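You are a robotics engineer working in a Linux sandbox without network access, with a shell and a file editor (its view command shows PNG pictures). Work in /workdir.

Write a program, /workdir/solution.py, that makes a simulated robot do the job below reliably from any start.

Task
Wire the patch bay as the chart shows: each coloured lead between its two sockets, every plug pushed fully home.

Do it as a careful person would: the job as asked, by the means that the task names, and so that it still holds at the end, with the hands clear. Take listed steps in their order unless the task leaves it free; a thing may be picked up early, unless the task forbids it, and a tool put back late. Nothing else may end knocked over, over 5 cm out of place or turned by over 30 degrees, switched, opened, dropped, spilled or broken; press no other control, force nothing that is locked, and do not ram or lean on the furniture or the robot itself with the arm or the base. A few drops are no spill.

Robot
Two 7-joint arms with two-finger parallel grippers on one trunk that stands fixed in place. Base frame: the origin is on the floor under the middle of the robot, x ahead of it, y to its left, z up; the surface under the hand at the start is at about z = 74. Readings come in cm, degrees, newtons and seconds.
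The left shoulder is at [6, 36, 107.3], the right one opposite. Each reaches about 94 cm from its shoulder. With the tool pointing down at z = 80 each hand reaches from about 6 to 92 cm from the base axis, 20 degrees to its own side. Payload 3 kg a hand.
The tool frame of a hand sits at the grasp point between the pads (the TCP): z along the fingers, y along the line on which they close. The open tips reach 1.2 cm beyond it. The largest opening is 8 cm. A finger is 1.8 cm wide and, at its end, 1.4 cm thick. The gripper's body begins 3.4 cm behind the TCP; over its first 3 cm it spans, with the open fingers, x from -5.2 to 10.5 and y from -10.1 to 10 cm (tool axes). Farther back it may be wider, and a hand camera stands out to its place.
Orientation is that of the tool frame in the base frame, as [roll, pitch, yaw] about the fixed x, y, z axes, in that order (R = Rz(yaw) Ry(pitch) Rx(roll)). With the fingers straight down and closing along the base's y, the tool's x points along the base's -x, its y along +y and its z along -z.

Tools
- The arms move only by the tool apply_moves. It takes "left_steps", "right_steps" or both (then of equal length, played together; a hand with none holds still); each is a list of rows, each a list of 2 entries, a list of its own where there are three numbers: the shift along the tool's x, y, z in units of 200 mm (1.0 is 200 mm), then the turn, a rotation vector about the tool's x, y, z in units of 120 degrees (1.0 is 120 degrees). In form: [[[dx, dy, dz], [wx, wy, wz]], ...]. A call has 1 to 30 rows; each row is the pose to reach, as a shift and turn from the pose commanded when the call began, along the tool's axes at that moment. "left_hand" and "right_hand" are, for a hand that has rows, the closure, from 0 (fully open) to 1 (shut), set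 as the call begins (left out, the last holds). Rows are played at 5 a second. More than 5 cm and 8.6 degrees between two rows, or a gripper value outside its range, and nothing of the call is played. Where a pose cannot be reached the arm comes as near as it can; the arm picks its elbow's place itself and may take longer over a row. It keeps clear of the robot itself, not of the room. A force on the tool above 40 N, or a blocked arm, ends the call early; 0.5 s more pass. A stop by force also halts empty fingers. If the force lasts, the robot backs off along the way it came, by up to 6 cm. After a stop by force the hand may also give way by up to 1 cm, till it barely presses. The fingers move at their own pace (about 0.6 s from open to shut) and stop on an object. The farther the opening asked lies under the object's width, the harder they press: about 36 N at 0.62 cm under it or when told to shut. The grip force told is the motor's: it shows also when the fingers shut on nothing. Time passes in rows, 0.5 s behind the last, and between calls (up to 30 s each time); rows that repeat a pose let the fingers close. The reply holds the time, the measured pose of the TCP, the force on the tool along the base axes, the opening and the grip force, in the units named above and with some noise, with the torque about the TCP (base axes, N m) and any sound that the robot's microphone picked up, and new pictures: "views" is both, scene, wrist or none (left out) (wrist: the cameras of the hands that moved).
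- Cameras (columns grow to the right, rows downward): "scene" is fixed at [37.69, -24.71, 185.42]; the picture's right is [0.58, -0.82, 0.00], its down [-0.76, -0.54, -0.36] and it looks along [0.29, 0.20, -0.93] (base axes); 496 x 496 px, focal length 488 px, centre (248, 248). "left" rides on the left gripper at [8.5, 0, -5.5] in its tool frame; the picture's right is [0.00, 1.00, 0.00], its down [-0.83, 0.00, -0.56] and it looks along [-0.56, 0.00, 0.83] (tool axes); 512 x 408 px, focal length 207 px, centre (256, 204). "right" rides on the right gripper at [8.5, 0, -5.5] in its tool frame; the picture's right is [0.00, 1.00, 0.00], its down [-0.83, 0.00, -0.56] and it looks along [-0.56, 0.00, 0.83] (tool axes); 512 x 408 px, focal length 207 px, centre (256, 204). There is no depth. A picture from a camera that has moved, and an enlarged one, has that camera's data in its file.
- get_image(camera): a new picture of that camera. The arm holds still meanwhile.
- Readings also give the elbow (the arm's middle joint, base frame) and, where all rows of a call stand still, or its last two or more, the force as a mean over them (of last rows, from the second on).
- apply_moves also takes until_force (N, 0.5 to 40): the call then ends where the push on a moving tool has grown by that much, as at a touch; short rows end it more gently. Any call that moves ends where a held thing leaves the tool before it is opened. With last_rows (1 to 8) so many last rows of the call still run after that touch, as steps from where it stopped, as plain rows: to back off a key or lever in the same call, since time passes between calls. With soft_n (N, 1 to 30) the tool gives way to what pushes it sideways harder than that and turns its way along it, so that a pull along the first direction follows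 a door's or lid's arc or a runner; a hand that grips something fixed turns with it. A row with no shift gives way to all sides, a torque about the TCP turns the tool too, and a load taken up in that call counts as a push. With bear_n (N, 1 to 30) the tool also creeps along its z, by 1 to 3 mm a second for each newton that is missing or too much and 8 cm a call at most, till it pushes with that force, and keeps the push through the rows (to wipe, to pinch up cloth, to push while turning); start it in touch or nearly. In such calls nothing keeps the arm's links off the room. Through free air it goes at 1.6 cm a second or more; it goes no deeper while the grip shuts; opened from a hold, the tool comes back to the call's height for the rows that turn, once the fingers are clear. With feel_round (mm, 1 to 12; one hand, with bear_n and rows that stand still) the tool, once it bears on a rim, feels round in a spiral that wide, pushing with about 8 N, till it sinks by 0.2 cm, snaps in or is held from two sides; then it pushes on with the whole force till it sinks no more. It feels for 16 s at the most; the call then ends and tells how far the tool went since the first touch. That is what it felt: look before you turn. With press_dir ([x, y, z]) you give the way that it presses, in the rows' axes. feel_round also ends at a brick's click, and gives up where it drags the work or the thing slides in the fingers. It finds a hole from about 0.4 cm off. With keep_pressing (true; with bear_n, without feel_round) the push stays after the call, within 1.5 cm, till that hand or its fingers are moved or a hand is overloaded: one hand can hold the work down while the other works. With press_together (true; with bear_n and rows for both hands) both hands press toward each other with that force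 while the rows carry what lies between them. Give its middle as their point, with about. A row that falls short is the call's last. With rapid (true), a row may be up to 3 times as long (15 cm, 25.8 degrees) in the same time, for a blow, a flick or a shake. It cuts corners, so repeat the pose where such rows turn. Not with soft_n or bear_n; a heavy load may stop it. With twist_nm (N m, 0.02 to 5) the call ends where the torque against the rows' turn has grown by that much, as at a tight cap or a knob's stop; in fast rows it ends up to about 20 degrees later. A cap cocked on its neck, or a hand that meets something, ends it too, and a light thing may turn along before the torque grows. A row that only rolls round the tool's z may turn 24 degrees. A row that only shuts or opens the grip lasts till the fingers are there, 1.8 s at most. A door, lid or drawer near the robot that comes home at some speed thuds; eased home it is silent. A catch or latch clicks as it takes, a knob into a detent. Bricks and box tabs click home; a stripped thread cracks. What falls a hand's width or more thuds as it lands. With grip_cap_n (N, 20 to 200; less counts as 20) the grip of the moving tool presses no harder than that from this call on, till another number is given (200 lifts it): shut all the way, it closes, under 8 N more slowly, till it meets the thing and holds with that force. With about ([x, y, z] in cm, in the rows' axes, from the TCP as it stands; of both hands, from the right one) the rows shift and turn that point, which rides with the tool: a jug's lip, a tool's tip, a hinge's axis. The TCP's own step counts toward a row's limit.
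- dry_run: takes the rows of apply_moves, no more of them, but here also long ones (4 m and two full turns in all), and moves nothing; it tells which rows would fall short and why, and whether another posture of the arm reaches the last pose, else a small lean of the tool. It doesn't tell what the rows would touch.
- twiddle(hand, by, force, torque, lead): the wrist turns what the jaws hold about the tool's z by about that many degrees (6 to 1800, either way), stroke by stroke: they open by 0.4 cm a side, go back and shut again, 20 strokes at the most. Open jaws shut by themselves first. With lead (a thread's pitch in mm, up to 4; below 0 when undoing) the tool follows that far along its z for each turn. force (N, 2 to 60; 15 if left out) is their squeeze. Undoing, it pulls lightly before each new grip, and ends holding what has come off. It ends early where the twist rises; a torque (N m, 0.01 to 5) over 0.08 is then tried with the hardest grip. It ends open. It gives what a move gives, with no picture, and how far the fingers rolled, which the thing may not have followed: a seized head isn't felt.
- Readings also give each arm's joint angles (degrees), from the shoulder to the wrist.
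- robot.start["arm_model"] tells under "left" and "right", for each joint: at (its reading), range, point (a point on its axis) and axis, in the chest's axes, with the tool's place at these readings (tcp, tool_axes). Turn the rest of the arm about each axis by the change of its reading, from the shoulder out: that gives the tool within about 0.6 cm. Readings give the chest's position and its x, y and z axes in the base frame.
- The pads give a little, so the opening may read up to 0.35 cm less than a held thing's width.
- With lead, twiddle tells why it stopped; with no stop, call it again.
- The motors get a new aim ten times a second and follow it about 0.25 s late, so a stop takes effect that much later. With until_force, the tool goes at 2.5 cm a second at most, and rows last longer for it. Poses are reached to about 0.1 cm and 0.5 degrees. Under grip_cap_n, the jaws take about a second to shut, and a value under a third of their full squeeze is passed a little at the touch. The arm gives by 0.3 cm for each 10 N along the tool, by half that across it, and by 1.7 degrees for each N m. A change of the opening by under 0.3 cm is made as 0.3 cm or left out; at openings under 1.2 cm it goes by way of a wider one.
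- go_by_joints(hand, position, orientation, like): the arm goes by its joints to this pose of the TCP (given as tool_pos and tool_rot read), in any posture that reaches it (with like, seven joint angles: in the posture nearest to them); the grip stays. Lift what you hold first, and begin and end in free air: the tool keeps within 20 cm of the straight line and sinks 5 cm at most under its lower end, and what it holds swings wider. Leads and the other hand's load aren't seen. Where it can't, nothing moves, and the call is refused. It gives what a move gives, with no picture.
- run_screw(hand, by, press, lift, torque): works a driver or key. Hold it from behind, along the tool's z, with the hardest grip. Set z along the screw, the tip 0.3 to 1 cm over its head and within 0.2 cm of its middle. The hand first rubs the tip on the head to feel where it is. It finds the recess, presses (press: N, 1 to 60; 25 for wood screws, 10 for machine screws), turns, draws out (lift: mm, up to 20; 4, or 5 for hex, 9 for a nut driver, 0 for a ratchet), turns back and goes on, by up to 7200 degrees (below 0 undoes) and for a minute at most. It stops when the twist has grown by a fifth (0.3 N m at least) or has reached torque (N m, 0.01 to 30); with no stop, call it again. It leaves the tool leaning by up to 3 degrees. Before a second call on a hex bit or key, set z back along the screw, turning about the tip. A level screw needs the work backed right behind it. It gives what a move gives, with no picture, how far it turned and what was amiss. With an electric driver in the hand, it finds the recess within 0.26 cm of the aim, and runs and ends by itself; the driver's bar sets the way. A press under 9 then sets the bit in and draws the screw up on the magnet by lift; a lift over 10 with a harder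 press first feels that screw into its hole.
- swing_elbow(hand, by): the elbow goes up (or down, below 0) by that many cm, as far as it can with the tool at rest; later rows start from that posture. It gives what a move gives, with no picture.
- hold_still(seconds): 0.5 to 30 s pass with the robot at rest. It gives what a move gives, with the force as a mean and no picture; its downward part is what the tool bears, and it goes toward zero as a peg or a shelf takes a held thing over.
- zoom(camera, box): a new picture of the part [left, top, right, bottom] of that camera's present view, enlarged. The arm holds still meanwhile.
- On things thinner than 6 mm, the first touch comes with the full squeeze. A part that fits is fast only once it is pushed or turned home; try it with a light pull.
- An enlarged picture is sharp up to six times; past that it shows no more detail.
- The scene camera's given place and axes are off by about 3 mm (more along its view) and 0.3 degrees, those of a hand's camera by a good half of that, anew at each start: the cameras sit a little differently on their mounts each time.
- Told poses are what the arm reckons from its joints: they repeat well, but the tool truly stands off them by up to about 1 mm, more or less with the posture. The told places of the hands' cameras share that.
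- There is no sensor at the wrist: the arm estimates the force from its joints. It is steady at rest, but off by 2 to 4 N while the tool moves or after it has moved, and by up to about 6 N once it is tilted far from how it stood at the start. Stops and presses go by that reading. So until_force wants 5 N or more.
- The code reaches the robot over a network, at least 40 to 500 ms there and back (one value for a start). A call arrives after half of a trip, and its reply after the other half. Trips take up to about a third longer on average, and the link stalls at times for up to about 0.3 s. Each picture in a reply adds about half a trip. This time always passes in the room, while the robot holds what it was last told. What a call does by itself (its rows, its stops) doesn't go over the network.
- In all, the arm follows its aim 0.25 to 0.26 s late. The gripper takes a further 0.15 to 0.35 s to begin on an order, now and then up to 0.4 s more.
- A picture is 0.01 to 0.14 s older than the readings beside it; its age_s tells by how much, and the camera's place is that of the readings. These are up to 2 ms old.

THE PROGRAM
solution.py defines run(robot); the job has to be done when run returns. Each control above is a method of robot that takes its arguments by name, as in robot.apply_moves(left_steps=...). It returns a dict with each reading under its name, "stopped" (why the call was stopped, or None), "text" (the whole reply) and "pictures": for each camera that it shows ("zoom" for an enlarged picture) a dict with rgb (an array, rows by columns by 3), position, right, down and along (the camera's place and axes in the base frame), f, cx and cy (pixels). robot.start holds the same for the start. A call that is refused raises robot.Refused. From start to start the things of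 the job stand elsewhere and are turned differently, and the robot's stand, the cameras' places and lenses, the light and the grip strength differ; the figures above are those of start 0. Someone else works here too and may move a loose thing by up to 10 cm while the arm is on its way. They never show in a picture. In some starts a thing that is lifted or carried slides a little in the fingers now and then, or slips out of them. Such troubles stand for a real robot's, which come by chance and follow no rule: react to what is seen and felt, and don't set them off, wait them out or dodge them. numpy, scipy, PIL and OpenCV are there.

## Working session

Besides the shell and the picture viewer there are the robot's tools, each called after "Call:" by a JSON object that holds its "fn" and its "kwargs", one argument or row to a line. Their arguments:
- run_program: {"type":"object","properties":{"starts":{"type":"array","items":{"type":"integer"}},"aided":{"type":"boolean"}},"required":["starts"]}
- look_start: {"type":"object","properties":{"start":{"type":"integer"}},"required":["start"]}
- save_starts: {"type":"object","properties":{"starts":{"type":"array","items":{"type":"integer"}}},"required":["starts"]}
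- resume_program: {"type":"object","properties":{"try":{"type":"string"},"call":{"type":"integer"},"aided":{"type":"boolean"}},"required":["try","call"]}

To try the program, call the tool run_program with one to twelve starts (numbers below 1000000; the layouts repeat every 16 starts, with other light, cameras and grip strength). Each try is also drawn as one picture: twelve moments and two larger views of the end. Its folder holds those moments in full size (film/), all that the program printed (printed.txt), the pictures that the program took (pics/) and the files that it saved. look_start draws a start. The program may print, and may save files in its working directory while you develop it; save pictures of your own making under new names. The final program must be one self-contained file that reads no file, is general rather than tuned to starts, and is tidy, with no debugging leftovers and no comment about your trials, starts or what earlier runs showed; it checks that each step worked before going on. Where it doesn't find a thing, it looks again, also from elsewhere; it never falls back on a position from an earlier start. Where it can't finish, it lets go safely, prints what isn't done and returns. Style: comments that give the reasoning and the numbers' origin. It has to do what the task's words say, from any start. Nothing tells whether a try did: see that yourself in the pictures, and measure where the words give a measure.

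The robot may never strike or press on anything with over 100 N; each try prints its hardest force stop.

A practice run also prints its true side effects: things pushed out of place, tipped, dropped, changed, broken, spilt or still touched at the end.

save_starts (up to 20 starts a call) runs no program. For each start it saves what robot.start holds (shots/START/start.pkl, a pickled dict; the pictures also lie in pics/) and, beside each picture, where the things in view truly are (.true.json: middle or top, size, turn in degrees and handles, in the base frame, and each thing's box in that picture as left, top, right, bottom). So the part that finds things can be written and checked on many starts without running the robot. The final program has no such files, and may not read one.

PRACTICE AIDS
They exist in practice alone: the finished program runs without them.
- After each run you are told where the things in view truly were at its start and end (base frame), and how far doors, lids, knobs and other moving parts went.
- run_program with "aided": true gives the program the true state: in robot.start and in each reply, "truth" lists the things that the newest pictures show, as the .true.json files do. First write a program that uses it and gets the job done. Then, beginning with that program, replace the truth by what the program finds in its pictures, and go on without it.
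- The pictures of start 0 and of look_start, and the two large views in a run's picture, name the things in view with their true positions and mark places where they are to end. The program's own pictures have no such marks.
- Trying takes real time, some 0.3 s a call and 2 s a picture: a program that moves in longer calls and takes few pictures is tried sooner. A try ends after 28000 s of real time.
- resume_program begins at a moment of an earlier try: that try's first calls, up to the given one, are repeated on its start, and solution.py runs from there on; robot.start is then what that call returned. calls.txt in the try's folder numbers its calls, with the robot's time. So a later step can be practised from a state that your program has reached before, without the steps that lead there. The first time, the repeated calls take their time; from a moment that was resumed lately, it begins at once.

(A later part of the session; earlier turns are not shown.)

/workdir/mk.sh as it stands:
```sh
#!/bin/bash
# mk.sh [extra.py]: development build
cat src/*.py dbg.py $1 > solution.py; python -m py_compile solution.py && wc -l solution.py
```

```bash
cd /workdir && cat src/10_geom.py src/20_view.py src/60_arms.py dbg.py
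```

```text
"""Wire a patch bay as its chart shows, with two arms.

A plug lies flat but has to go in upright, and the hand is too bulky to work
sideways over the panel.  So one hand (the giver) lifts each plug by its pin and
passes it to the other (the taker), which holds the barrel end-on and pushes it
home.  Units are cm, degrees and newtons, in the base frame unless said otherwise.
"""
import collections
import contextlib
import copy
import itertools
import statistics

import cv2
import numpy as np
from scipy.optimize import least_squares
from scipy.spatial.transform import Rotation

UP = np.array([0.0, 0.0, 1.0])
TABLE = 74.0                    # height of the work top, as given

# The plug, measured in close pictures.  Places along it count from the middle
# of the coloured barrel, positive toward the pin.
BARREL_HALF, BARREL_R = 1.55, 0.7
PIN_TIP, PIN_R = 4.55, 0.32
BOOT_END, BOOT_R = -2.75, 0.4
SEATED_TOP = 3.24               # the barrel's rear end above the panel, when the plug is fully home

# The bay, measured likewise.  Its frame lies on the panel, midway between the
# sockets, with x toward the back row and y toward socket 1.
COLUMNS, PITCH, ROW_X = 7, 4.08, 4.0
BAY_HALF = np.array([8.1, 16.0])
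BAY_HEIGHT, CHEEK = 4.9, 0.2    # the panel above the table, the cheeks above the panel
FRONT, BACK = -1, 1


def unit(v):
    v = np.asarray(v, float)
    return v / np.linalg.norm(v, axis=-1, keepdims=True)


def turn(axis, degrees):
    return Rotation.from_euler(axis, degrees, degrees=True).as_matrix()


def heading(degrees):
    """Level unit vectors at these bearings."""
    a = np.radians(degrees)
    return np.stack([np.cos(a), np.sin(a), np.zeros_like(a)], -1)


def bearing(v):
    return np.degrees(np.arctan2(v[1], v[0]))


def wrap(degrees):
    return (degrees + 180.0) % 360.0 - 180.0


def ramp(x, low, high):
    return np.clip((x - low) / (high - low), 0.0, 1.0)


def grid(*axes):
    """All combinations of the given values, one to a row."""
    return np.stack(np.meshgrid(*axes, indexing="ij"), -1).reshape(-1, len(axes))


def distance(points, others):
    """Least level distance between two sets of points."""
    return np.linalg.norm((points[:, None] - others)[..., :2], axis=2).min()


class Trouble(Exception):
    """A step did not work; the hands are made safe and it is tried afresh."""


# ---------------------------------------------------------------- pictures

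# Colours are told by the tint (log R/G, log B/G), which shadows hardly change.
# For each lead: the tint's direction and its tolerance (degrees), and the strengths
# between which it begins and ends to count.  Wood is a weak orange.
HUES = {"red": (-10, 20, 0.3, 0.85), "orange": (-57, 15, 0.3, 0.9), "yellow": (-84, 13, 0.3, 0.85),
        "green": (-138, 35, 0.15, 0.55), "blue": (138, 35, 0.15, 0.45), "purple": (57, 35, 0.15, 0.5)}


class View:
    """One picture with its camera."""

    def __init__(self, picture):
        self.eye = np.array(picture["position"], float)
        self.axes = np.array([picture[k] for k in ("right", "down", "along")], float)
        self.f = float(picture["f"])
        self.centre = np.array([picture["cx"], picture["cy"]]) - 0.5
        self.grey = picture["rgb"].astype(np.float32).mean(2)
        # The 8 keeps the grain of dark parts from counting as colour.
        log = np.log(cv2.GaussianBlur(picture["rgb"].astype(np.float32), (0, 0), 0.8) + 8)
        self.light = log.mean(2)
        self.tint = (log[..., [0, 2]] - log[..., [1]]).astype(np.float32)
        self.strength = np.linalg.norm(self.tint, axis=2)
        self.hue = np.degrees(np.arctan2(self.tint[..., 1], self.tint[..., 0]))

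    def corrected(self, error):
        """The same picture from a camera that sits off by a shift and a turn in its own axes."""
        view = copy.copy(self)
        view.eye = self.eye + error[:3] @ self.axes
        view.axes = Rotation.from_rotvec(np.radians(error[3:])).as_matrix() @ self.axes
        return view

    def pixel(self, points):
        d = (points - self.eye) @ self.axes.T
        return self.centre + self.f * d[..., :2] / np.maximum(d[..., 2:], 0.1)

    def ray(self, pixels):
        flat = (np.asarray(pixels, float) - self.centre) / self.f
        return flat @ self.axes[:2] + self.axes[2]

    def at_height(self, pixels, z):
        ray = self.ray(pixels)
        return self.eye + ray * (z - self.eye[2]) / ray[..., 2:]

    def scale(self, point):
        """Pixels to the cm at that point."""
        return self.f / max((point - self.eye) @ self.axes[2], 1.0)

    def shows(self, points, margin=0):
        uv = self.pixel(points)
        size = np.array(self.grey.shape[::-1])
        return ((uv >= margin) & (uv <= size - 1 - margin)).all(-1)

    def sample(self, image, points):
        """Values of an image of this view at a table (rows x columns) of points."""
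        uv = self.pixel(points).astype(np.float32)
        return cv2.remap(image, uv, None, cv2.INTER_LINEAR, borderMode=cv2.BORDER_REPLICATE)

    def paint(self, colour):
        """How strongly each pixel has the colour, from 0 to 1."""
        hue, tolerance, weak, full = HUES[colour]
        match = 1 - ramp(np.abs(wrap(self.hue - hue)), 0.75 * tolerance, 1.4 * tolerance)
        return (match * ramp(self.strength, weak, full)).astype(np.float32)


# ----------------------------------------------------------------- the arms

HANDS = ("left", "right")
SIDE = {"left": 1, "right": -1}
OTHER = {"left": "right", "right": "left"}
DOWN = np.diag([-1.0, 1.0, -1.0])       # fingers down, camera on the robot's side
ROW_SHIFT, ROW_TURN = 4.6, 8.2          # just inside what one row may do
# From the arm's model: the wrist lies behind the TCP and beside the tool's axis, and
# the arm reaches from the shoulder to the wrist (less 0.5 cm, so as not to be dead straight).
WRIST_BEHIND, WRIST_ASIDE, ARM = 20.7, 8.8, 71.4


def hand_pose(position, yaw=0.0, pitch=0.0, roll=0.0):
    """A hand's pose: TCP, yaw about the vertical from DOWN, then pitch and roll in tool axes."""
    return np.array([*position, yaw, pitch, roll], float)


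def tool_axes(pose):
    return turn("z", pose[3]) @ DOWN @ turn("y", pose[4]) @ turn("x", pose[5])


def shifted(pose, shift):
    return pose + np.r_[shift, 0, 0, 0]


def at_height(pose, z):
    return shifted(pose, (z - pose[2]) * UP)


class Arms:
    """Moves the hands through poses in the base frame, and takes their cameras' pictures."""

    def __init__(self, robot):
        self.robot = robot
        self.now = dict(robot.start)
        self.yaw = {hand: 0.0 for hand in HANDS}        # last aim, to count whole turns
        self.camera_error = {hand: np.zeros(6) for hand in HANDS}
        self.first_view = {hand: View(robot.start["pictures"][hand]) for hand in HANDS}
        self.first_pose = {hand: self.pose(hand) for hand in HANDS}
        chest = np.array(robot.start["chest position"])
        self.shoulder = {hand: chest + robot.start["arm_model"][hand]["point"][0] for hand in HANDS}

    def call(self, name, **arguments):
        try:
            reply = getattr(self.robot, name)(**arguments)
        except self.robot.Refused as refusal:
            raise Trouble(f"{name} was refused: {refusal}") from None
        self.now.update(reply)
        TRACE(self, name, arguments, reply)  #DBG
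        return reply

    def pose(self, hand):
        axes = turn("xyz", self.now[hand + "_tool_rot"])
        yaw, pitch, roll = Rotation.from_matrix(DOWN @ axes).as_euler("ZYX", degrees=True)
        return hand_pose(self.now[hand + "_tool_pos"], self.yaw[hand] + wrap(-yaw - self.yaw[hand]), pitch, roll)

    def width(self, hand):
        return self.now[hand + "_gripper_width"]

    def stretch(self, hand, point):
        """Level distance from the shoulder."""
        return np.linalg.norm((point[:3] - self.shoulder[hand])[:2])

    def reachable(self, hand, pose):
        """The pose, drawn toward the shoulder if need be: a row out of reach would cut its call short."""
        wrist = pose[:3] - WRIST_BEHIND * tool_axes(pose)[:, 2] - self.shoulder[hand]
        excess = np.linalg.norm(wrist[:2]) - WRIST_ASIDE - np.sqrt(ARM ** 2 - wrist[2] ** 2)
        return shifted(pose, -max(excess, 0) * heading(bearing(wrist)))

    def yaw_for(self, hand, point, direction):
        """The yaw that lays tool x along a direction, and the degrees of wrist travel left there."""
        # The last joint turns 164 degrees each way from a middle that lies 45 degrees off the arm's bearing.
        middle = bearing(point - self.shoulder[hand]) - 45 * SIDE[hand]
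        off = wrap(bearing(direction) - 180 - middle)
        return middle + off, 164 - abs(off)

    def play(self, rows, openings=None, **options):
        """One call of apply_moves with these poses as its rows."""
        arguments = {hand + "_hand": 1 - width / 8 for hand, width in (openings or {}).items()}
        for hand, poses in rows.items():
            start = self.pose(hand)
            back = tool_axes(start).T
            arguments[hand + "_steps"] = [
                [(back @ (pose - start)[:3] / 20).tolist(),
                 (np.degrees(Rotation.from_matrix(back @ tool_axes(pose)).as_rotvec()) / 120).tolist()]
                for pose in poses]
            self.yaw[hand] = poses[-1][3]
        return self.call("apply_moves", **arguments, **options)

    def move(self, paths, step=ROW_SHIFT, openings=None, **options):
        """Take each hand through its list of poses, leg by leg in step with the other.

        A stop is a Trouble, unless a touch was asked for: then it gives True.
        """
        last = {hand: self.pose(hand) for hand in paths}
        rows = {hand: [] for hand in paths}
        for leg in range(max(map(len, paths.values()))):
            goals = {hand: self.reachable(hand, path[min(leg, len(path) - 1)]) for hand, path in paths.items()}
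            changes = [goals[hand] - last[hand] for hand in paths]
            count = max(max(np.linalg.norm(d[:3]) / step, (np.hypot(d[3], d[4]) + abs(d[5])) / ROW_TURN)
                        for d in changes)
            for hand in paths:
                rows[hand] += list(np.linspace(last[hand], goals[hand], int(count + 0.97) + 1)[1:])
            last = goals
        # One row at rest lets the arm settle for a picture.  21 rows stay under half a turn.
        rows = {hand: rows[hand] + [last[hand]] for hand in paths}
        total = len(rows[next(iter(paths))])
        for part in np.array_split(np.arange(total), -(-total // 21)):
            stop = self.play({hand: [rows[hand][i] for i in part] for hand in paths}, openings, **options)["stopped"]
            if stop and "until_force" in options:
                return True
            if stop:
                raise Trouble(stop)
        return False

    def arrive(self, hand, pose):
        """Make sure that the hand is where it was sent."""
        miss = self.pose(hand) - pose
        if np.linalg.norm(miss[:3]) > 0.5 or np.abs(miss[3:]).max() > 2.5:
            raise Trouble(f"the {hand} hand fell short by {np.round(miss, 1)}")

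    def joints(self, hand):
        return np.array(self.now[hand + "_joint angles"])

    def force(self, hand):
        return np.array(self.now[hand + "_force"])

    def go_by_joints(self, hand, pose, like):
        angles = Rotation.from_matrix(tool_axes(pose)).as_euler("xyz", degrees=True)
        reply = self.call("go_by_joints", hand=hand, position=pose[:3].tolist(), orientation=angles.tolist(), like=like)
        self.yaw[hand] = pose[3]
        if reply["stopped"]:
            raise Trouble(reply["stopped"])

    def grip(self, hand, width):
        self.play({hand: [self.pose(hand)]}, {hand: width})

    def look(self, hand, target=None, radius=None):
        """A picture by the hand's camera, enlarged to radius cm around a target if one is given."""
        if target is None:
            picture = self.call("get_image", camera=hand)["pictures"][hand]
        else:
            # The camera rides with the tool, so carry the target back to the first picture's pose.
            pose, first, view = self.pose(hand), self.first_pose[hand], self.first_view[hand]
            point = first[:3] + tool_axes(first) @ tool_axes(pose).T @ (target - pose[:3])
            size = np.array(view.grey.shape[::-1])
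            half = size / 2 * np.clip(radius * view.scale(point) / (size[1] / 2), 1 / 6, 0.98)
            middle = np.clip(view.pixel(point), half, size - half)
            box = np.r_[middle - half, middle + half].astype(int).tolist()
            picture = self.call("zoom", camera=hand, box=box)["pictures"]["zoom"]
        return View(picture).corrected(self.camera_error[hand])


import pickle
np.set_printoptions(precision=2, suppress=True, linewidth=200)
CLOCK = [0, 0.0]
def say(*a):
    with open('log.txt', 'a') as f: print('[%d %.0fs]' % tuple(CLOCK), *a, file=f)
def TRACE(arms, name, arguments, reply):
    CLOCK[:] = CLOCK[0] + 1, arms.now['time']
    with open('trace.txt', 'a') as f:
        line = '[%d %.1fs] %s' % (*CLOCK, name[:5])
        for h in HANDS:
            if h + '_steps' in arguments or arguments.get('hand') == h:
                line += ' | %s %s w%.2f F%s J%s' % (h[0], arms.pose(h).round(1).tolist(), arms.width(h), np.round(arms.now[h + '_force']).astype(int).tolist(), np.round(arms.now[h + '_joint angles']).astype(int).tolist())
        extra = [l for l in reply['text'].split('\n') if l and not l.startswith(('left_', 'right_', 'chest', 'time'))]
        print(line, ' / '.join(extra)[:200] if name not in ('zoom', 'get_image') else '', file=f)
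    for key, p in reply.get('pictures', {}).items():
        cv2.imwrite('c%03d_%s.jpg' % (CLOCK[0], key), p['rgb'][..., ::-1], [1, 92])
        pickle.dump({'pic': {k: v for k, v in p.items() if k != 'rgb'}, 'pose': {h: arms.pose(h) for h in HANDS}, 'err': arms.camera_error, 'camera': arguments.get('camera')}, open('c%03d.pkl' % CLOCK[0], 'wb'))
def SNAP(job, hand):
    if job.arms.width(hand) > 1.37 or job.arms.width(hand) < 1.2:
        job.arms.look(hand); job.arms.look(OTHER[hand])
def SNAP2(job, hand):
    job.arms.look(hand)
def HOOK(job, colour):
    pickle.dump((job.bay.pose, job.marks, job.seated), open('final.pkl', 'wb'))
    say('END', len(job.seated))
```

```bash
cd /workdir && cat src/30_bay.py src/40_chart.py src/50_plug.py
```

```text
# ----------------------------------------------------------------- the bay

MAP_PX = 10                     # pixels to the cm in flattened pictures of the panel
PATCH = 13                      # half the side of a landmark's patch: a ring and its margin


class Bay:
    """Pose of the bay: x, y, z of its origin, then yaw and the two small tilts."""

    def __init__(self, pose):
        self.pose = np.array(pose, float)
        self.origin, self.yaw = self.pose[:3], self.pose[3]
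        self.axes = turn("zyx", self.pose[3:])

    def world(self, xy):
        return self.origin + np.asarray(xy, float) @ self.axes[:, :2].T

    def local(self, points):
        return (points - self.origin) @ self.axes

    def socket(self, socket):
        return self.world(socket_place(socket))

    def gap(self, points):
        """Level distance of points from the bay's outline, negative inside."""
        over = np.abs(self.local(points)[..., :2]) - BAY_HALF
        return np.linalg.norm(np.maximum(over, 0), axis=-1) + np.minimum(over.max(-1), 0)

    def outward(self, point):
        """Normal of the side that is nearest to a point."""
        place = self.local(point)[:2]
        side = (np.abs(place) - BAY_HALF).argmax()
        return np.sign(place[side]) * self.axes[:, side]

    def flatten(self, view, half):
        """The view as seen square to the panel, half[0] x half[1] cm to each side."""
        x, y = (np.arange(-n, n + 1) / MAP_PX for n in np.round(np.array(half) * MAP_PX))
        points = self.world(grid(x, y)).reshape(len(x), len(y), 3)
        return view.sample(view.grey, points), view.shows(points)


def socket_place(socket):
    row, column = socket
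    return np.array([row * ROW_X, ((COLUMNS + 1) / 2 - column) * PITCH])


def ring_marks():
    """Landmarks (place, patch) for the sockets: bright rings from 0.35 to 0.93 cm."""
    r = np.hypot(*np.mgrid[-PATCH:PATCH + 1, -PATCH:PATCH + 1]) / MAP_PX
    ring = (ramp(r, 0.25, 0.45) - ramp(r, 0.83, 1.03)).astype(np.float32)
    return [(socket_place((row, column)), ring)
            for row in (FRONT, BACK) for column in range(1, COLUMNS + 1)]


def print_marks(view, bay):
    """Landmarks cut from the panel's lettering; they stay in sight when plugs hide the rings."""
    half = np.array([8.5, 15.0])
    flat, _ = bay.flatten(view, half)
    marks = []
    for place in grid([-6.4, -1.6, 1.6, 6.3], (np.arange(COLUMNS) - (COLUMNS - 1) / 2) * PITCH):
        i, j = np.round((place + half) * MAP_PX).astype(int)
        patch = flat[i - PATCH + 3:i + PATCH - 2, j - PATCH:j + PATCH + 1]
        # Bare panel and the dividing line don't fix a place along the row.
        if np.abs(np.diff(patch, axis=1)).mean() > 0.05 * patch.mean():
            marks.append((np.array([i, j]) / MAP_PX - half, patch))
    return marks


def mark_matches(view, bay, marks, reach):
    """For each landmark, its match at all shifts up to reach (cm) from where bay puts it."""
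    half = BAY_HALF + reach + 1.0
    flat, seen = bay.flatten(view, half)
    n = int(round(reach * MAP_PX))
    flat = np.where(seen, flat, flat[seen].mean() if seen.any() else 0).astype(np.float32)
    maps = []
    for place, patch in marks:
        i, j = np.round((place + half) * MAP_PX).astype(int)
        h, w = np.array(patch.shape) // 2 + n
        part = flat[i - h:i + h + 1, j - w:j + w + 1]
        # A faint fixed grain keeps featureless parts from matching by rounding errors.
        grain = np.indices(part.shape).sum(0) % 2
        maps.append(cv2.matchTemplate(part + 4 * grain.astype(np.float32), patch,
                                      cv2.TM_CCOEFF_NORMED))
    return np.array(maps)


def sight_marks(view, bay, marks, reach):
    """Places on the panel and pixels of the landmarks that show near where bay puts them."""
    places, pixels = [], []
    for (place, _), match in zip(marks, mark_matches(view, bay, marks, reach)):
        peak = np.array(np.unravel_index(match.argmax(), match.shape))
        if match.max() > 0.68 and 0 < peak.min() and peak.max() < len(match) - 1:
            weight = np.maximum(match - match.max() + 0.15, 0)
            shift = (np.indices(match.shape) * weight).sum((1, 2)) / weight.sum() - len(match) // 2
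            places.append(place)
            pixels.append(view.pixel(bay.world(place + shift / MAP_PX)))
    return np.array(places), np.array(pixels)


def mark_errors(view, bay, places, pixels):
    """Misfit of sighted landmarks, in units of the 0.03 cm to which they can be found."""
    return (view.pixel(bay.world(places)) - pixels) / view.scale(bay.origin) / 0.03


def unrest(pose):
    """How unlikely a bay's height and tilt are: a cord under it lifts it by 0.4 cm, or 1.5 degrees."""
    return np.r_[(pose[2] - TABLE - BAY_HEIGHT - 0.1) / 0.2, pose[4:] / 0.8]


def refine_bay(view, bay, marks):
    """Fit the pose to the landmarks found near their places; also gives how many agree."""
    for reach in (0.9, 0.4):
        sighted = sight_marks(view, bay, marks, reach)
        if len(sighted[0]) < 4:
            return bay, 0
        fit = least_squares(lambda pose: np.r_[mark_errors(view, Bay(pose), *sighted).ravel(), unrest(pose)],
                            bay.pose, loss="soft_l1")
        bay = Bay(fit.x)
    return bay, int((np.linalg.norm(mark_errors(view, bay, *sighted), axis=1) < 4).sum())


def search_bay(view, near, marks):
    """Look for the bay within 16 cm and 30 degrees of a guess: the landmarks vote."""
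    votes = []
    for change in np.arange(-30, 31, 3):
        guess = Bay([*near.origin[:2], TABLE + BAY_HEIGHT, near.yaw + change, 0, 0])
        match = ramp(mark_matches(view, guess, marks, 16.0), 0.4, 0.8)
        total = sum(cv2.dilate(m, np.ones((5, 5))) for m in match)
        i, j = np.unravel_index(total.argmax(), total.shape)
        shift = (np.array([i, j]) - len(total) // 2) / MAP_PX
        votes.append((total.max(), Bay([*guess.world(shift), guess.yaw, 0, 0])))
    votes.sort(key=lambda vote: -vote[0])
    return max((refine_bay(view, bay, marks) for _, bay in votes[:3]), key=lambda fit: fit[1])


def calibrate(views, bay):
    """Mounting errors of the hand cameras and the bay's pose, from views [(hand, view)] of the rings.

    The cameras sit up to 0.5 cm off their told places, while a socket forgives 0.15.
    Seen from differently turned hands, the rings agree only for the true mounting.
    Also gives the median misfit of the worst view, which is large if the bay moved meanwhile.
    """
    sights = []
    for hand, view in views:
        sighted = sight_marks(view, bay, ring_marks(), 1.3)
        if len(sighted[0]) >= 4:
            sights.append((hand, view, sighted))
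    hands = sorted({hand for hand, _ in views})
    if any(sum(hand == sight[0] for sight in sights) < 2 for hand in hands):
        return {}, bay, np.inf
    spread = np.array([0.12, 0.12, 0.3, 0.15, 0.15, 0.15])      # as given for the cameras

    def parts(x):
        errors = dict(zip(hands, x[6:].reshape(-1, 6)))
        return errors, [mark_errors(view.corrected(errors[hand]), Bay(x[:6]), *sighted)
                        for hand, view, sighted in sights]

    def misfit(x):
        # The marks of one view share the arm's own error, so together they count as about two.
        marks = [error.ravel() * np.sqrt(2 / len(error)) for error in parts(x)[1]]
        return np.concatenate(marks + [unrest(x[:6]), x[6:] / np.tile(spread, len(hands))])

    x = least_squares(misfit, np.r_[bay.pose, np.zeros(6 * len(hands))], loss="soft_l1").x
    errors, marks = parts(x)
    say('calib', [(len(m), np.round(m.mean(0) * .03, 2).tolist()) for m in marks])  #DBG
    return errors, Bay(x[:6]), 0.03 * max(np.median(np.linalg.norm(m, axis=1)) for m in marks)


# --------------------------------------------------------------- the chart

DISC_R = 1.15                   # radius of the chart's discs


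def chart_place(bay):
    """About where the middle of the chart's diagram stands: behind and above the bay."""
    return bay.world([23.0, 0.0]) + 8.0 * UP


def chart_discs(view, radius):
    """Centres (pixels) of round blots of about that radius on white paper."""
    size = 2 * int(2.2 * radius) + 1
    paper = cv2.morphologyEx(view.light, cv2.MORPH_CLOSE, np.ones((size, size)))
    ink = (view.light < paper - 0.25) | (view.strength > 0.35)
    depth = cv2.distanceTransform(ink.astype(np.uint8), cv2.DIST_L2, 5)
    depth = cv2.GaussianBlur(depth, (0, 0), 0.15 * radius)
    peaks = depth == cv2.dilate(depth, np.ones((int(1.5 * radius) | 1,) * 2))
    around = heading(np.arange(0, 360, 15))[:, :2]
    discs = []
    for row, column in np.argwhere(peaks & (depth > 0.35 * radius) & (depth < 1.4 * radius)):
        here = np.array([column, row], float)
        u, v = np.clip(here + 2.1 * depth[row, column] * around, 0,
                       np.array(ink.shape[::-1]) - 1).astype(int).T
        # Only the disc's own line may leave it.
        if ink[v, u].mean() < 0.4 and all(np.linalg.norm(here - d) > radius for d in discs):
            discs.append(here)
    return np.array(discs)


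def read_chart(view, bay):
    """The chart as {colour: [socket, socket]}, or None if it isn't wholly in view."""
    radius = DISC_R * view.scale(chart_place(bay))
    discs = chart_discs(view, radius)
    rows = []
    for first, last in itertools.combinations(discs, 2):
        along = unit(last - first)
        offset = discs - first
        row = discs[np.abs(offset @ [along[1], -along[0]]) < 0.45 * radius]
        row = row[(row - first) @ along > -1]
        row = row[(row - last) @ along < 1]
        if len(row) == COLUMNS:
            row = row[np.argsort(row @ along)]
            steps = np.log(np.diff(row @ along))
            if np.abs(np.diff(steps)).max() < 0.3:
                rows.append(row)
    if len(rows) != 2:
        return None
    # The upper row stands for the outputs at the back; both count from the robot's left.
    rows.sort(key=lambda row: unit(view.ray(row))[:, 2].mean())
    chart = {}
    for name, row in zip((FRONT, BACK), rows):
        rays = view.ray(row)
        if np.cross(rays[0], rays[-1])[2] > 0:
            row = row[::-1]
        for column, (u, v) in enumerate(row.astype(int), 1):
            tint = np.median(view.tint[v - 1:v + 2, u - 1:u + 2].reshape(-1, 2), 0)
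            if np.linalg.norm(tint) > 0.3:
                colour = min(HUES, key=lambda c: abs(wrap(bearing(tint) - HUES[c][0])))
                chart.setdefault(colour, []).append((name, column))
    return chart if chart and all(len(ends) == 2 for ends in chart.values()) else None


# ---------------------------------------------------------------- the plugs

class PlugGauge:
    """Rates how well a plug of one colour, at many trial poses at once, fits one view."""

    def __init__(self, view, colour, near, edge):
        self.view, self.edge = view, edge       # edge: how far in and out of an outline to compare
        blur = max(0.5 * edge * view.scale(near), 0.5)
        layers = np.dstack([view.paint(colour), 0.6 * view.light, view.tint])
        self.layers = cv2.GaussianBlur(layers, (0, 0), blur)

    def probe(self, centre, axis, along, across):
        """The layers at places along and across each trial plug, as seen from the camera."""
        side = unit(np.cross(axis, centre - self.view.eye))
        along, across = np.broadcast_arrays(along, across)
        points = (centre[:, None] + along[..., None] * axis[:, None]
                  + across[..., None] * side[:, None])
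        return self.view.sample(self.layers, points)

    def strip(self, centre, axis, start, end, across):
        return self.probe(centre, axis, np.linspace(start, end, 6), across).mean(1)

    def side(self, centre, axis, sign, start=-1.3):
        """Fall of the colour across one side of the barrel."""
        inner, outer = (self.strip(centre, axis, start, 1.3, sign * (BARREL_R + d))
                        for d in (-self.edge, self.edge))
        return (inner - outer)[:, 0]

    def end(self, centre, axis, sign):
        """Fall of the colour across the barrel's front (1) or rear (-1) end."""
        # Seen at a slant an end is a half ellipse; the nearer is notched by the pin or boot.
        cosine = sign * (unit(centre - self.view.eye) * axis).sum(1, keepdims=True)
        slant = cosine / np.sqrt(np.maximum(1 - cosine ** 2, 0.05))
        middle = slant * np.where(slant > 0, BARREL_R, PIN_R if sign > 0 else BOOT_R)
        corner = np.abs(slant) * np.sqrt(BARREL_R ** 2 - 0.5 ** 2)
        outline = BARREL_HALF + np.hstack([corner, middle, corner])
        inner, outer = (self.probe(centre, axis, sign * (outline + d), np.array([-0.5, 0, 0.5]))
                        for d in (-1.3 * self.edge, 1.3 * self.edge))
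        return (inner - outer)[..., 0].mean(1)

    def pin(self, centre, axis):
        """Contrast of any kind along the pin's two sides: it mirrors what is around it."""
        steps = [np.linalg.norm((self.strip(centre, axis, 2.3, 4.2, sign * (PIN_R - self.edge))
                                 - self.strip(centre, axis, 2.3, 4.2, sign * (PIN_R + self.edge)))[:, 1:],
                                axis=1) for sign in (-1, 1)]
        return np.tanh(2.5 * np.array(steps)).mean(0)

    def boot(self, centre, axis):
        """How much darker the boot is than the barrel."""
        barrel = self.strip(centre, axis, -1.0, 1.0, 0.0)
        return np.tanh(2.5 * (barrel - self.strip(centre, axis, -2.1, -2.5, 0.0))[:, 1])

    def bare(self, centre, axis):
        """How much less of the colour the pin has than the barrel; a cord has as much."""
        barrel = self.strip(centre, axis, -1.0, 1.0, 0.0)[:, 0]
        pin = [self.strip(centre, axis, 2.8, 4.0, across)[:, 0] for across in (-0.25, 0.0, 0.25)]
        return barrel - np.max(pin, 0)

    def outline(self, centre, axis):
        return np.array([part(centre, axis, sign) for part in (self.side, self.end) for sign in (1, -1)])

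    def whole(self, centre, axis):
        return (self.outline(centre, axis).mean(0) + 0.15 * self.pin(centre, axis)
                + 0.15 * self.boot(centre, axis) + 0.15 * self.bare(centre, axis))

    def verdict(self, centre, axis):
        """Low if any one part of a plug is missing: the geometric mean of all parts."""
        parts = np.vstack([self.outline(centre, axis), self.pin(centre, axis),
                           self.boot(centre, axis), self.bare(centre, axis)])
        self.parts = parts.ravel()  #DBG
        return np.exp(np.log(np.clip(parts, 0.01, 0.7)).mean(0))


def climb(rate, start, steps, rounds=9):
    """Maximum of a function of many rows at once, by a shrinking pattern search."""
    best, steps = np.array(start, float), np.array(steps, float)
    pattern = grid(*[(-1.0, 0.0, 1.0)] * len(best))
    for _ in range(rounds):
        trials = best + pattern * steps
        best = trials[rate(trials).argmax()]
        steps *= 0.72
    return best


def plug_line(pose):
    """Barrel centres and pin directions of poses: x, y, z, bearing and rise of the pin."""
    rise = np.radians(pose[:, 4:])
    return pose[:, :3], np.cos(rise) * heading(pose[:, 3]) + np.sin(rise) * UP


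class Plug:
    def __init__(self, pose, rating):
        self.pose, self.rating = pose, rating
        self.centre, self.axis = (v[0] for v in plug_line(pose[None]))

    def points(self, start=BOOT_END, end=PIN_TIP):
        return self.centre + np.arange(start, end, 0.5)[:, None] * self.axis

    def apart(self, other):
        return np.linalg.norm(self.centre - other.centre)

    def cord(self):
        """About where its half of a lead that lies doubled up runs: 16 cm straight on."""
        return self.points(BOOT_END - 16, BOOT_END)

    def clearance(self, points):
        """How far points that come from above stay from the plug's surface, negative inside."""
        along = np.clip((points - self.centre) @ self.axis, BOOT_END, PIN_TIP)
        radius = np.where(np.abs(along) < BARREL_HALF + 0.2, BARREL_R, BOOT_R)
        offset = points - self.centre - along[:, None] * self.axis
        offset[:, 2] = np.maximum(offset[:, 2], 0)
        return np.linalg.norm(offset, axis=1) - radius


def barrel_blobs(view, colour, near):
    """Pixels where a patch thicker than a cord has more of the colour than its surroundings."""
    scale = view.scale(near)
    paint = cv2.GaussianBlur(view.paint(colour), (0, 0), 0.12 * scale)

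    def opened(cm):
        size = (int(cm * scale) | 1,) * 2
        return cv2.morphologyEx(paint, cv2.MORPH_OPEN, cv2.getStructuringElement(cv2.MORPH_ELLIPSE, size))

    lump = cv2.GaussianBlur(opened(0.7) - opened(2.8), (0, 0), 0.5 * scale)
    peaks = (lump == cv2.dilate(lump, np.ones((int(2.5 * scale) | 1,) * 2))) & (lump > 0.12)
    rows, columns = np.nonzero(peaks)
    order = np.argsort(-lump[rows, columns])[:10]
    return np.column_stack([columns, rows])[order]


def find_plugs(view, colour, near, height=TABLE + BARREL_R):
    """Plugs of that colour that lie flat with their axis at that height, the clearest first."""
    gauge = PlugGauge(view, colour, near, 0.22)
    shifts = np.arange(-0.75, 0.8, 0.25)
    plugs = []
    for pixel in barrel_blobs(view, colour, near):
        if view.ray(pixel)[2] > -0.3:
            continue
        x, y, z = view.at_height(pixel, height)
        trials = grid(x + shifts, y + shifts, [z], np.arange(0, 360, 8), [0])
        pose = trials[gauge.whole(*plug_line(trials)).argmax()]
        pose = climb(lambda p: gauge.whole(*plug_line(np.insert(p, [2, 3], [z, 0], 1))),
                     pose[[0, 1, 3]], [0.12, 0.12, 4])
        pose = np.insert(pose, [2, 3], [z, 0])
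        line = plug_line(pose[None])
        plug = Plug(pose, gauge.verdict(*line)[0])
        plug.parts = gauge.parts  #DBG
        plugs.append(plug)
    return sorted(plugs, key=lambda plug: -plug.rating)


def fix_plug(wide, close, colour, plug):
    """Full pose of a plug found in the wide view, from that and a close view from elsewhere."""
    gauges = [PlugGauge(wide, colour, plug.centre, 0.2), PlugGauge(close, colour, plug.centre, 0.15)]

    def rate(poses):
        centre, axis = plug_line(poses)
        lowest = centre[:, 2] + np.minimum(PIN_TIP * axis[:, 2] - PIN_R, -BARREL_HALF * np.abs(axis[:, 2]) - BARREL_R)
        return (sum(gauge.whole(centre, axis) for gauge in gauges)
                - 0.5 * np.maximum(TABLE - 0.1 - lowest, 0) - 0.0005 * np.abs(poses[:, 4]))

    # Its height is open so far: try all along the wide view's line of sight.
    pixel = wide.pixel(plug.centre)
    trials = np.array([[*wide.at_height(pixel, z), plug.pose[3] + swing, rise] for z, swing, rise in
                       grid(np.arange(TABLE + 0.3, TABLE + 9, 0.15), [-10, -5, 0, 5, 10], np.arange(-45, 31, 7.5))])
    pose = climb(rate, trials[rate(trials).argmax()], [0.15, 0.15, 0.15, 3, 5], 11)
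    return Plug(pose, gauges[1].verdict(*plug_line(pose[None]))[0])


def outline_points(pieces):
    """Rows (along, across, normal along, normal across) on both halves of straight pieces of outline."""
    rows = []
    for start, end, count in pieces:
        along, across = unit(np.subtract(end, start))
        rows += [[a, sign * c, -across, sign * along] for a, c in np.linspace(start, end, count) for sign in (1, -1)]
    return np.array(rows)


# What shows of a plug beside the fingers, when they hold its pin and when they hold its barrel.
REAR_OUTLINE = outline_points([((-2.5, 0.28), (-1.8, 0.38), 3), ((-BARREL_HALF, 0.55), (-BARREL_HALF, 0.6), 2),
                               ((-1.35, BARREL_R), (1.35, BARREL_R), 8), ((BARREL_HALF, 0.6), (BARREL_HALF, 0.45), 2)])
FRONT_OUTLINE = outline_points([((0.55, BARREL_R), (1.35, BARREL_R), 4), ((BARREL_HALF, 0.6), (BARREL_HALF, 0.45), 2),
                                ((1.9, PIN_R), (4.2, PIN_R), 8), ((PIN_TIP, 0.15), (PIN_TIP, 0.05), 2)])


def held_plug(view, colour, position, axes, by_pin):
    """Barrel centre, pin direction (both in tool axes) and rating of a plug seen from the side.

    The pads keep it in the plane between them.  A trial pose is the axis' distance from
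    the TCP, the barrel's place along that axis, and the angle from tool x toward tool z.
    """
    outline = REAR_OUTLINE if by_pin else FRONT_OUTLINE

    def line(poses):
        angle = np.radians(poses[:, 2:])
        axis = np.cos(angle) * [1, 0, 0] + np.sin(angle) * [0, 0, 1]
        return poses[:, :1] * np.cross(axis, [0, 1, 0]) + poses[:, 1:2] * axis, axis

    def rate(gauge, poses):
        centre, axis = line(poses)
        inner, outer, beyond = (
            gauge.probe(position + centre @ axes.T, axis @ axes.T, *(outline[:, :2] + out * outline[:, 2:]).T)
            for out in gauge.edge * np.array([-1, 1, 3]))
        # Any step counts alike, or the pin's glint would outweigh its outline; outside all is even.
        step, unevenness = (np.tanh(np.linalg.norm((a - b)[..., 1:], axis=2) / 0.12)
                            for a, b in ((inner, outer), (outer, beyond)))
        barrel = np.abs(outline[:, 0]) <= BARREL_HALF
        # Only the barrel has the colour: elsewhere it is the cord, crossing in front.
        step *= np.where(barrel, 1, 1 - inner[..., 0])
        return (0.7 * (step - 0.7 * unevenness).mean(1) + 0.3 * (inner - outer)[:, barrel, 0].mean(1)
                - 0.002 * np.abs(poses[:, 2] - (0 if by_pin else 90)))

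    if by_pin:
        trials = grid(np.arange(-1.0, 1.5, 0.15), np.arange(-5.2, -0.5, 0.15), np.arange(-105, 61, 4))
    else:
        trials = grid(np.arange(-1.2, 1.3, 0.15), np.arange(0.2, 3.2, 0.15), np.arange(45, 136, 3))
    rough, fine = (PlugGauge(view, colour, position, edge) for edge in (0.14, 0.07))
    ratings = np.concatenate([rate(rough, part) for part in np.array_split(trials, 4)])
    pose = climb(lambda poses: rate(fine, poses), trials[ratings.argmax()], [0.06, 0.06, 1.5])
    centre, axis = line(pose[None])
    say('held', pose, rate(fine, pose[None]))  #DBG
    return centre[0], axis[0], rate(fine, pose[None])[0]


def barrel_top(view, bay, colour, socket):
    """Height over the panel of the edge between a standing plug's barrel and boot; None if it is hidden."""
    mouth, up = bay.socket(socket), bay.axes[:, 2]
    gauge = PlugGauge(view, colour, mouth, 0.08)
    heights = np.arange(SEATED_TOP - 0.4, SEATED_TOP + 3.0, 0.02)
    # The edge that shows is the near side of the boot's foot.
    toward = view.eye - mouth
    edge = mouth + BOOT_R * unit(toward - (toward @ up) * up) + heights[:, None] * up

    def layers(start, end, aside):
        axis = np.tile(up, (len(edge), 1))
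        return np.array([gauge.probe(edge, axis, np.linspace(start, end, 4), across)
                         for across in (-aside, 0, aside)])

    barrel, boot = layers(-0.7, -0.1, 0.3), layers(0.15, 0.7, 0.15)
    coloured = barrel[..., 0].mean(2).min(0) - boot[..., 0].mean(2).max(0)
    plain = np.maximum(coloured, 0) * ramp(barrel[1, :, :, 1].mean(1) - boot[1, :, :, 1].max(1), 0.0, 0.3)
    step = (layers(-0.1, -0.02, 0.15) - layers(0.02, 0.1, 0.15))[..., 1].mean((0, 2))
    best = (plain * step).argmax()
    return heights[best] if plain[best] > 0.3 else None


def cord_entry(view, colour, plug, bay):
    """Where the plug's cord runs under the bay, if it seems to."""
    paint = cv2.GaussianBlur(view.paint(colour), (0, 0), 0.7)
    corners = (BAY_HALF + 0.45) * np.array([[-1, -1], [-1, 1], [1, 1], [1, -1], [-1, -1]])
    touches = []
    for start, end in zip(corners, corners[1:]):
        foot = bay.world(np.linspace(start, end, int(np.linalg.norm(end - start) / 0.1)))
        foot[:, 2] = TABLE + 0.2
        # The foot of a face that is turned away is hidden by the bay itself.
        if (view.eye - foot[0]) @ (bay.world((start + end) / 2) - bay.origin) > 0:
            strength = view.sample(paint, foot[None])[0]
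            touches += list(foot[(strength > np.percentile(strength, 25) + 0.3) & view.shows(foot)])
    boot = plug.centre + BOOT_END * plug.axis
    touches = sorted((p for p in touches if (p - boot) @ plug.axis < 0 and np.linalg.norm(p - boot) < 22),
                     key=lambda p: np.linalg.norm(p - boot))
    if not touches:
        return None
    # Of the lead's two halves, this plug's is the one more in line with it.
    entry = min(touches, key=lambda p: np.linalg.norm(p - boot) + 3 * abs(np.cross(p - boot, plug.axis)[2]))
    # It may run along the foot for a while: then it goes under at the far end of that run.
    for point in touches:
        if np.linalg.norm(point - entry) < 0.6 and np.linalg.norm(point - boot) > np.linalg.norm(entry - boot):
            entry = point
    return entry
```

```bash
cd /workdir && ./mk.sh && cp -r src src_v5 && nproc
```

```text
1711 solution.py
2
```

Call:
{"fn": "run_program", "kwargs": {
  "starts": [95,81,86,90]
}}

```text
start 95: the program ran to its end; ended at 850 s after 386 calls; force stops 0; side effects: none; picture: runs/034_start95/film.png
truly, at the start (base frame, cm): red patch lead middle [72.0, 32.6, 74.3]; red plug middle [60.5, 33.7, 74.7], turned -63.0 degrees; red plug middle [60.8, 29.5, 74.7], turned -74.0 degrees; blue patch lead middle [84.9, -45.3, 74.3]; blue plug middle [76.6, -37.2, 74.7], turned 24.0 degrees; blue plug middle [74.3, -40.6, 74.7], turned 43.0 degrees; yellow patch lead middle [65.8, -16.1, 74.3]; yellow plug middle [54.2, -16.4, 74.7], turned 100.0 degrees; yellow plug middle [55.1, -20.6, 74.7], turned 97.0 degrees; green patch lead middle [80.2, 34.5, 74.5]; green plug middle [71.7, 42.4, 74.7], turned 55.0 degrees; green plug middle [69.4, 39.0, 74.7],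 turned 71.0 degrees; orange patch lead middle [81.1, -30.4, 74.3]; orange plug middle [70.2, -26.3, 74.7], turned 48.0 degrees; orange plug middle [69.5, -30.4, 74.7], turned 69.0 degrees; purple patch lead middle [74.3, 23.8, 74.3]
truly, at the end (base frame, cm): red patch lead middle [68.5, 16.5, 82.2]; red plug middle [74.8, 14.3, 79.5], turned -59.0 degrees; red plug middle [66.4, 10.9, 79.5], turned -9.0 degrees; blue patch lead middle [66.6, 11.6, 88.8]; blue plug middle [74.4, 10.2, 79.5], turned -147.0 degrees; blue plug middle [66.8, 15.0, 79.5], turned -4.0 degrees; yellow patch lead middle [69.9, 6.7, 82.7]; yellow plug middle [74.0, 6.1, 79.5], turned -25.0 degrees; yellow plug middle [65.4, -1.3, 79.5], turned -123.0 degrees; green patch lead middle [65.2, 1.3, 85.4]; green plug middle [73.7, 2.0, 79.5], turned -62.0 degrees; green plug middle [66.1, 6.8, 79.5], turned 0.0 degrees; orange patch lead middle [64.2, -2.7, 85.3]; orange plug middle [64.6, -9.5, 79.5], turned -8.0 degrees; orange plug middle [73.3, -2.1, 79.5], turned 53.0 degrees; purple patch lead middle [65.5, -4.4, 83.0]

start 81: the program ran to its end; ended at 1080 s after 447 calls; force stops 0; side effects: none; picture: runs/034_start81/film.png
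truly, at the start (base frame, cm): red patch lead middle [81.1, 26.4, 74.3]; red plug middle [70.5, 27.6, 74.7], turned -82.0 degrees; red plug middle [70.6, 23.4, 74.7], turned -76.0 degrees; blue patch lead middle [57.9, -35.1, 74.3]; blue plug middle [46.8, -31.4, 74.7], turned -75.0 degrees; blue plug middle [47.5, -35.5, 74.7], turned 95.0 degrees; yellow patch lead middle [56.2, -24.1, 74.3]; yellow plug middle [46.3, -17.9, 74.7], turned 45.0 degrees; yellow plug middle [44.7, -21.8, 74.7], turned 48.0 degrees; green patch lead middle [78.9, 40.9, 74.3]; green plug middle [67.9, 37.0, 74.7], turned 98.0 degrees; green plug middle [70.0, 33.4, 74.7], turned -48.0 degrees; orange patch lead middle [75.1, -28.1, 74.3]; orange plug middle [63.7, -30.9, 74.7], turned 89.0 degrees; orange plug middle [65.5, -34.7, 74.7], turned 63.0 degrees; purple patch lead middle [65.3, 13.2, 74.3]
truly, at the end (base frame, cm): red patch lead middle [60.7, 11.0, 84.0]; red plug middle [68.6, 9.0, 79.5], turned -113.0 degrees; red plug middle [60.9, 4.4, 79.5], turned -11.0 degrees; blue patch lead middle [66.4, 10.5, 84.9]; blue plug middle [60.6, 8.5, 79.5], turned 2.0 degrees; blue plug middle [68.9, 4.9, 79.5], turned 172.0 degrees; yellow patch lead middle [67.2, -2.2, 82.6]; yellow plug middle [61.6, -7.9, 79.5], turned 1.0 degrees; yellow plug middle [69.1, 0.8, 79.5], turned 121.0 degrees; green patch lead middle [61.7, -5.3, 84.8]; green plug middle [61.1, 0.3, 79.5], turned 6.0 degrees; green plug middle [69.3, -3.3, 79.5], turned 66.0 degrees; orange patch lead middle [65.6, -12.7, 88.6]; orange plug middle [69.6, -7.4, 79.5], turned -99.0 degrees; orange plug middle [62.1, -16.1, 79.5], turned 0.0 degrees; purple patch lead middle [61.7, -5.9, 83.0]

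start 86: the program ran to its end; ended at 856 s after 423 calls; force stops 0; side effects: none; picture: runs/034_start86/film.png
truly, at the start (base frame, cm): red patch lead middle [63.8, 20.3, 74.4]; red plug middle [53.5, 25.8, 74.7], turned 58.0 degrees; red plug middle [52.3, 21.9, 74.7], turned -105.0 degrees; blue patch lead middle [71.4, -37.9, 74.3]; blue plug middle [60.0, -35.6, 74.7], turned 9.0 degrees; blue plug middle [60.0, -39.8, 74.7], turned 80.0 degrees; yellow patch lead middle [66.9, -10.0, 74.3]; yellow plug middle [55.4, -8.3, 74.7], turned -70.0 degrees; yellow plug middle [55.5, -12.5, 74.7], turned 63.0 degrees; green patch lead middle [73.4, 36.7, 74.3]; green plug middle [63.8, 43.4, 74.7], turned 43.0 degrees; green plug middle [62.1, 39.6, 74.7], turned -103.0 degrees; orange patch lead middle [74.5, -23.5, 74.3]; orange plug middle [62.9, -24.6, 74.7], turned 73.0 degrees; orange plug middle [64.1, -28.7, 74.7], turned 95.0 degrees; purple patch lead middle [64.8, 15.6, 74.4]
truly, at the end (base frame, cm): red patch lead middle [66.8, 10.2, 83.5]; red plug middle [66.2, 10.4, 79.5], turned -155.0 degrees; red plug middle [73.9, 14.9, 79.5], turned 159.0 degrees; blue patch lead middle [65.8, 9.1, 85.0]; blue plug middle [65.9, 14.4, 79.5], turned 1.0 degrees; blue plug middle [74.1, 10.9, 79.5], turned 48.0 degrees; yellow patch lead middle [68.3, 5.0, 82.3]; yellow plug middle [74.4, 6.7, 79.5], turned -90.0 degrees; yellow plug middle [66.9, -1.9, 79.5], turned -86.0 degrees; green patch lead middle [66.5, 0.7, 82.7]; green plug middle [74.7, 2.7, 79.5], turned -47.0 degrees; green plug middle [66.4, 6.3, 79.5], turned 8.0 degrees; orange patch lead middle [71.4, -7.8, 87.5]; orange plug middle [74.9, -1.4, 79.5],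 turned -122.0 degrees; orange plug middle [67.4, -10.1, 79.5], turned -1.0 degrees; purple patch lead middle [67.9, -6.2, 82.6]

start 90: the program ran to its end; ended at 957 s after 467 calls; force stops 0; side effects: none; picture: runs/034_start90/film.png
truly, at the start (base frame, cm): red patch lead middle [59.6, 11.7, 74.4]; red plug middle [48.5, 11.1, 74.7], turned 87.0 degrees; red plug middle [48.8, 7.0, 74.7], turned 93.0 degrees; blue patch lead middle [57.7, -41.5, 74.3]; blue plug middle [47.1, -37.9, 74.7], turned 23.0 degrees; blue plug middle [46.6, -42.1, 74.7], turned 75.0 degrees; yellow patch lead middle [57.3, -25.2, 74.3]; yellow plug middle [46.2, -22.8, 74.7], turned -4.0 degrees; yellow plug middle [47.9, -26.6, 74.7], turned 107.0 degrees; green patch lead middle [64.3, 23.7, 74.3]; green plug middle [52.7, 25.0, 74.7], turned 72.0 degrees; green plug middle [53.0, 20.9, 74.7], turned -74.0 degrees; orange patch lead middle [75.4, -43.8, 74.3]; orange plug middle [65.9, -37.0, 74.7], turned 40.0 degrees; orange plug middle [64.1, -40.8, 74.7], turned 3.0 degrees; purple patch lead middle [69.4, 14.7, 74.3]
truly, at the end (base frame, cm): red patch lead middle [58.7, 4.0, 82.2]; red plug middle [59.2, 0.2, 79.5], turned 18.0 degrees; red plug middle [67.2, 4.3, 79.5], turned 48.0 degrees; blue patch lead middle [58.9, 4.2, 83.1]; blue plug middle [59.2, 4.3, 79.5], turned -5.0 degrees; blue plug middle [67.2, 0.2, 79.5], turned 55.0 degrees; yellow patch lead middle [66.2, -9.9, 80.9]; yellow plug middle [59.2, -12.1, 79.5], turned -40.0 degrees; yellow plug middle [67.2, -3.9, 79.5], turned 171.0 degrees; green patch lead middle [58.7, -9.7, 85.6]; green plug middle [67.2, -8.0, 79.5], turned -56.0 degrees; green plug middle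 [59.2, -3.9, 79.5], turned 3.0 degrees; orange patch lead middle [58.2, -13.2, 85.8]; orange plug middle [67.2, -12.1, 79.5], turned -124.0 degrees; orange plug middle [59.2, -20.3, 79.5], turned -150.0 degrees; purple patch lead middle [60.0, -16.2, 82.4]
```

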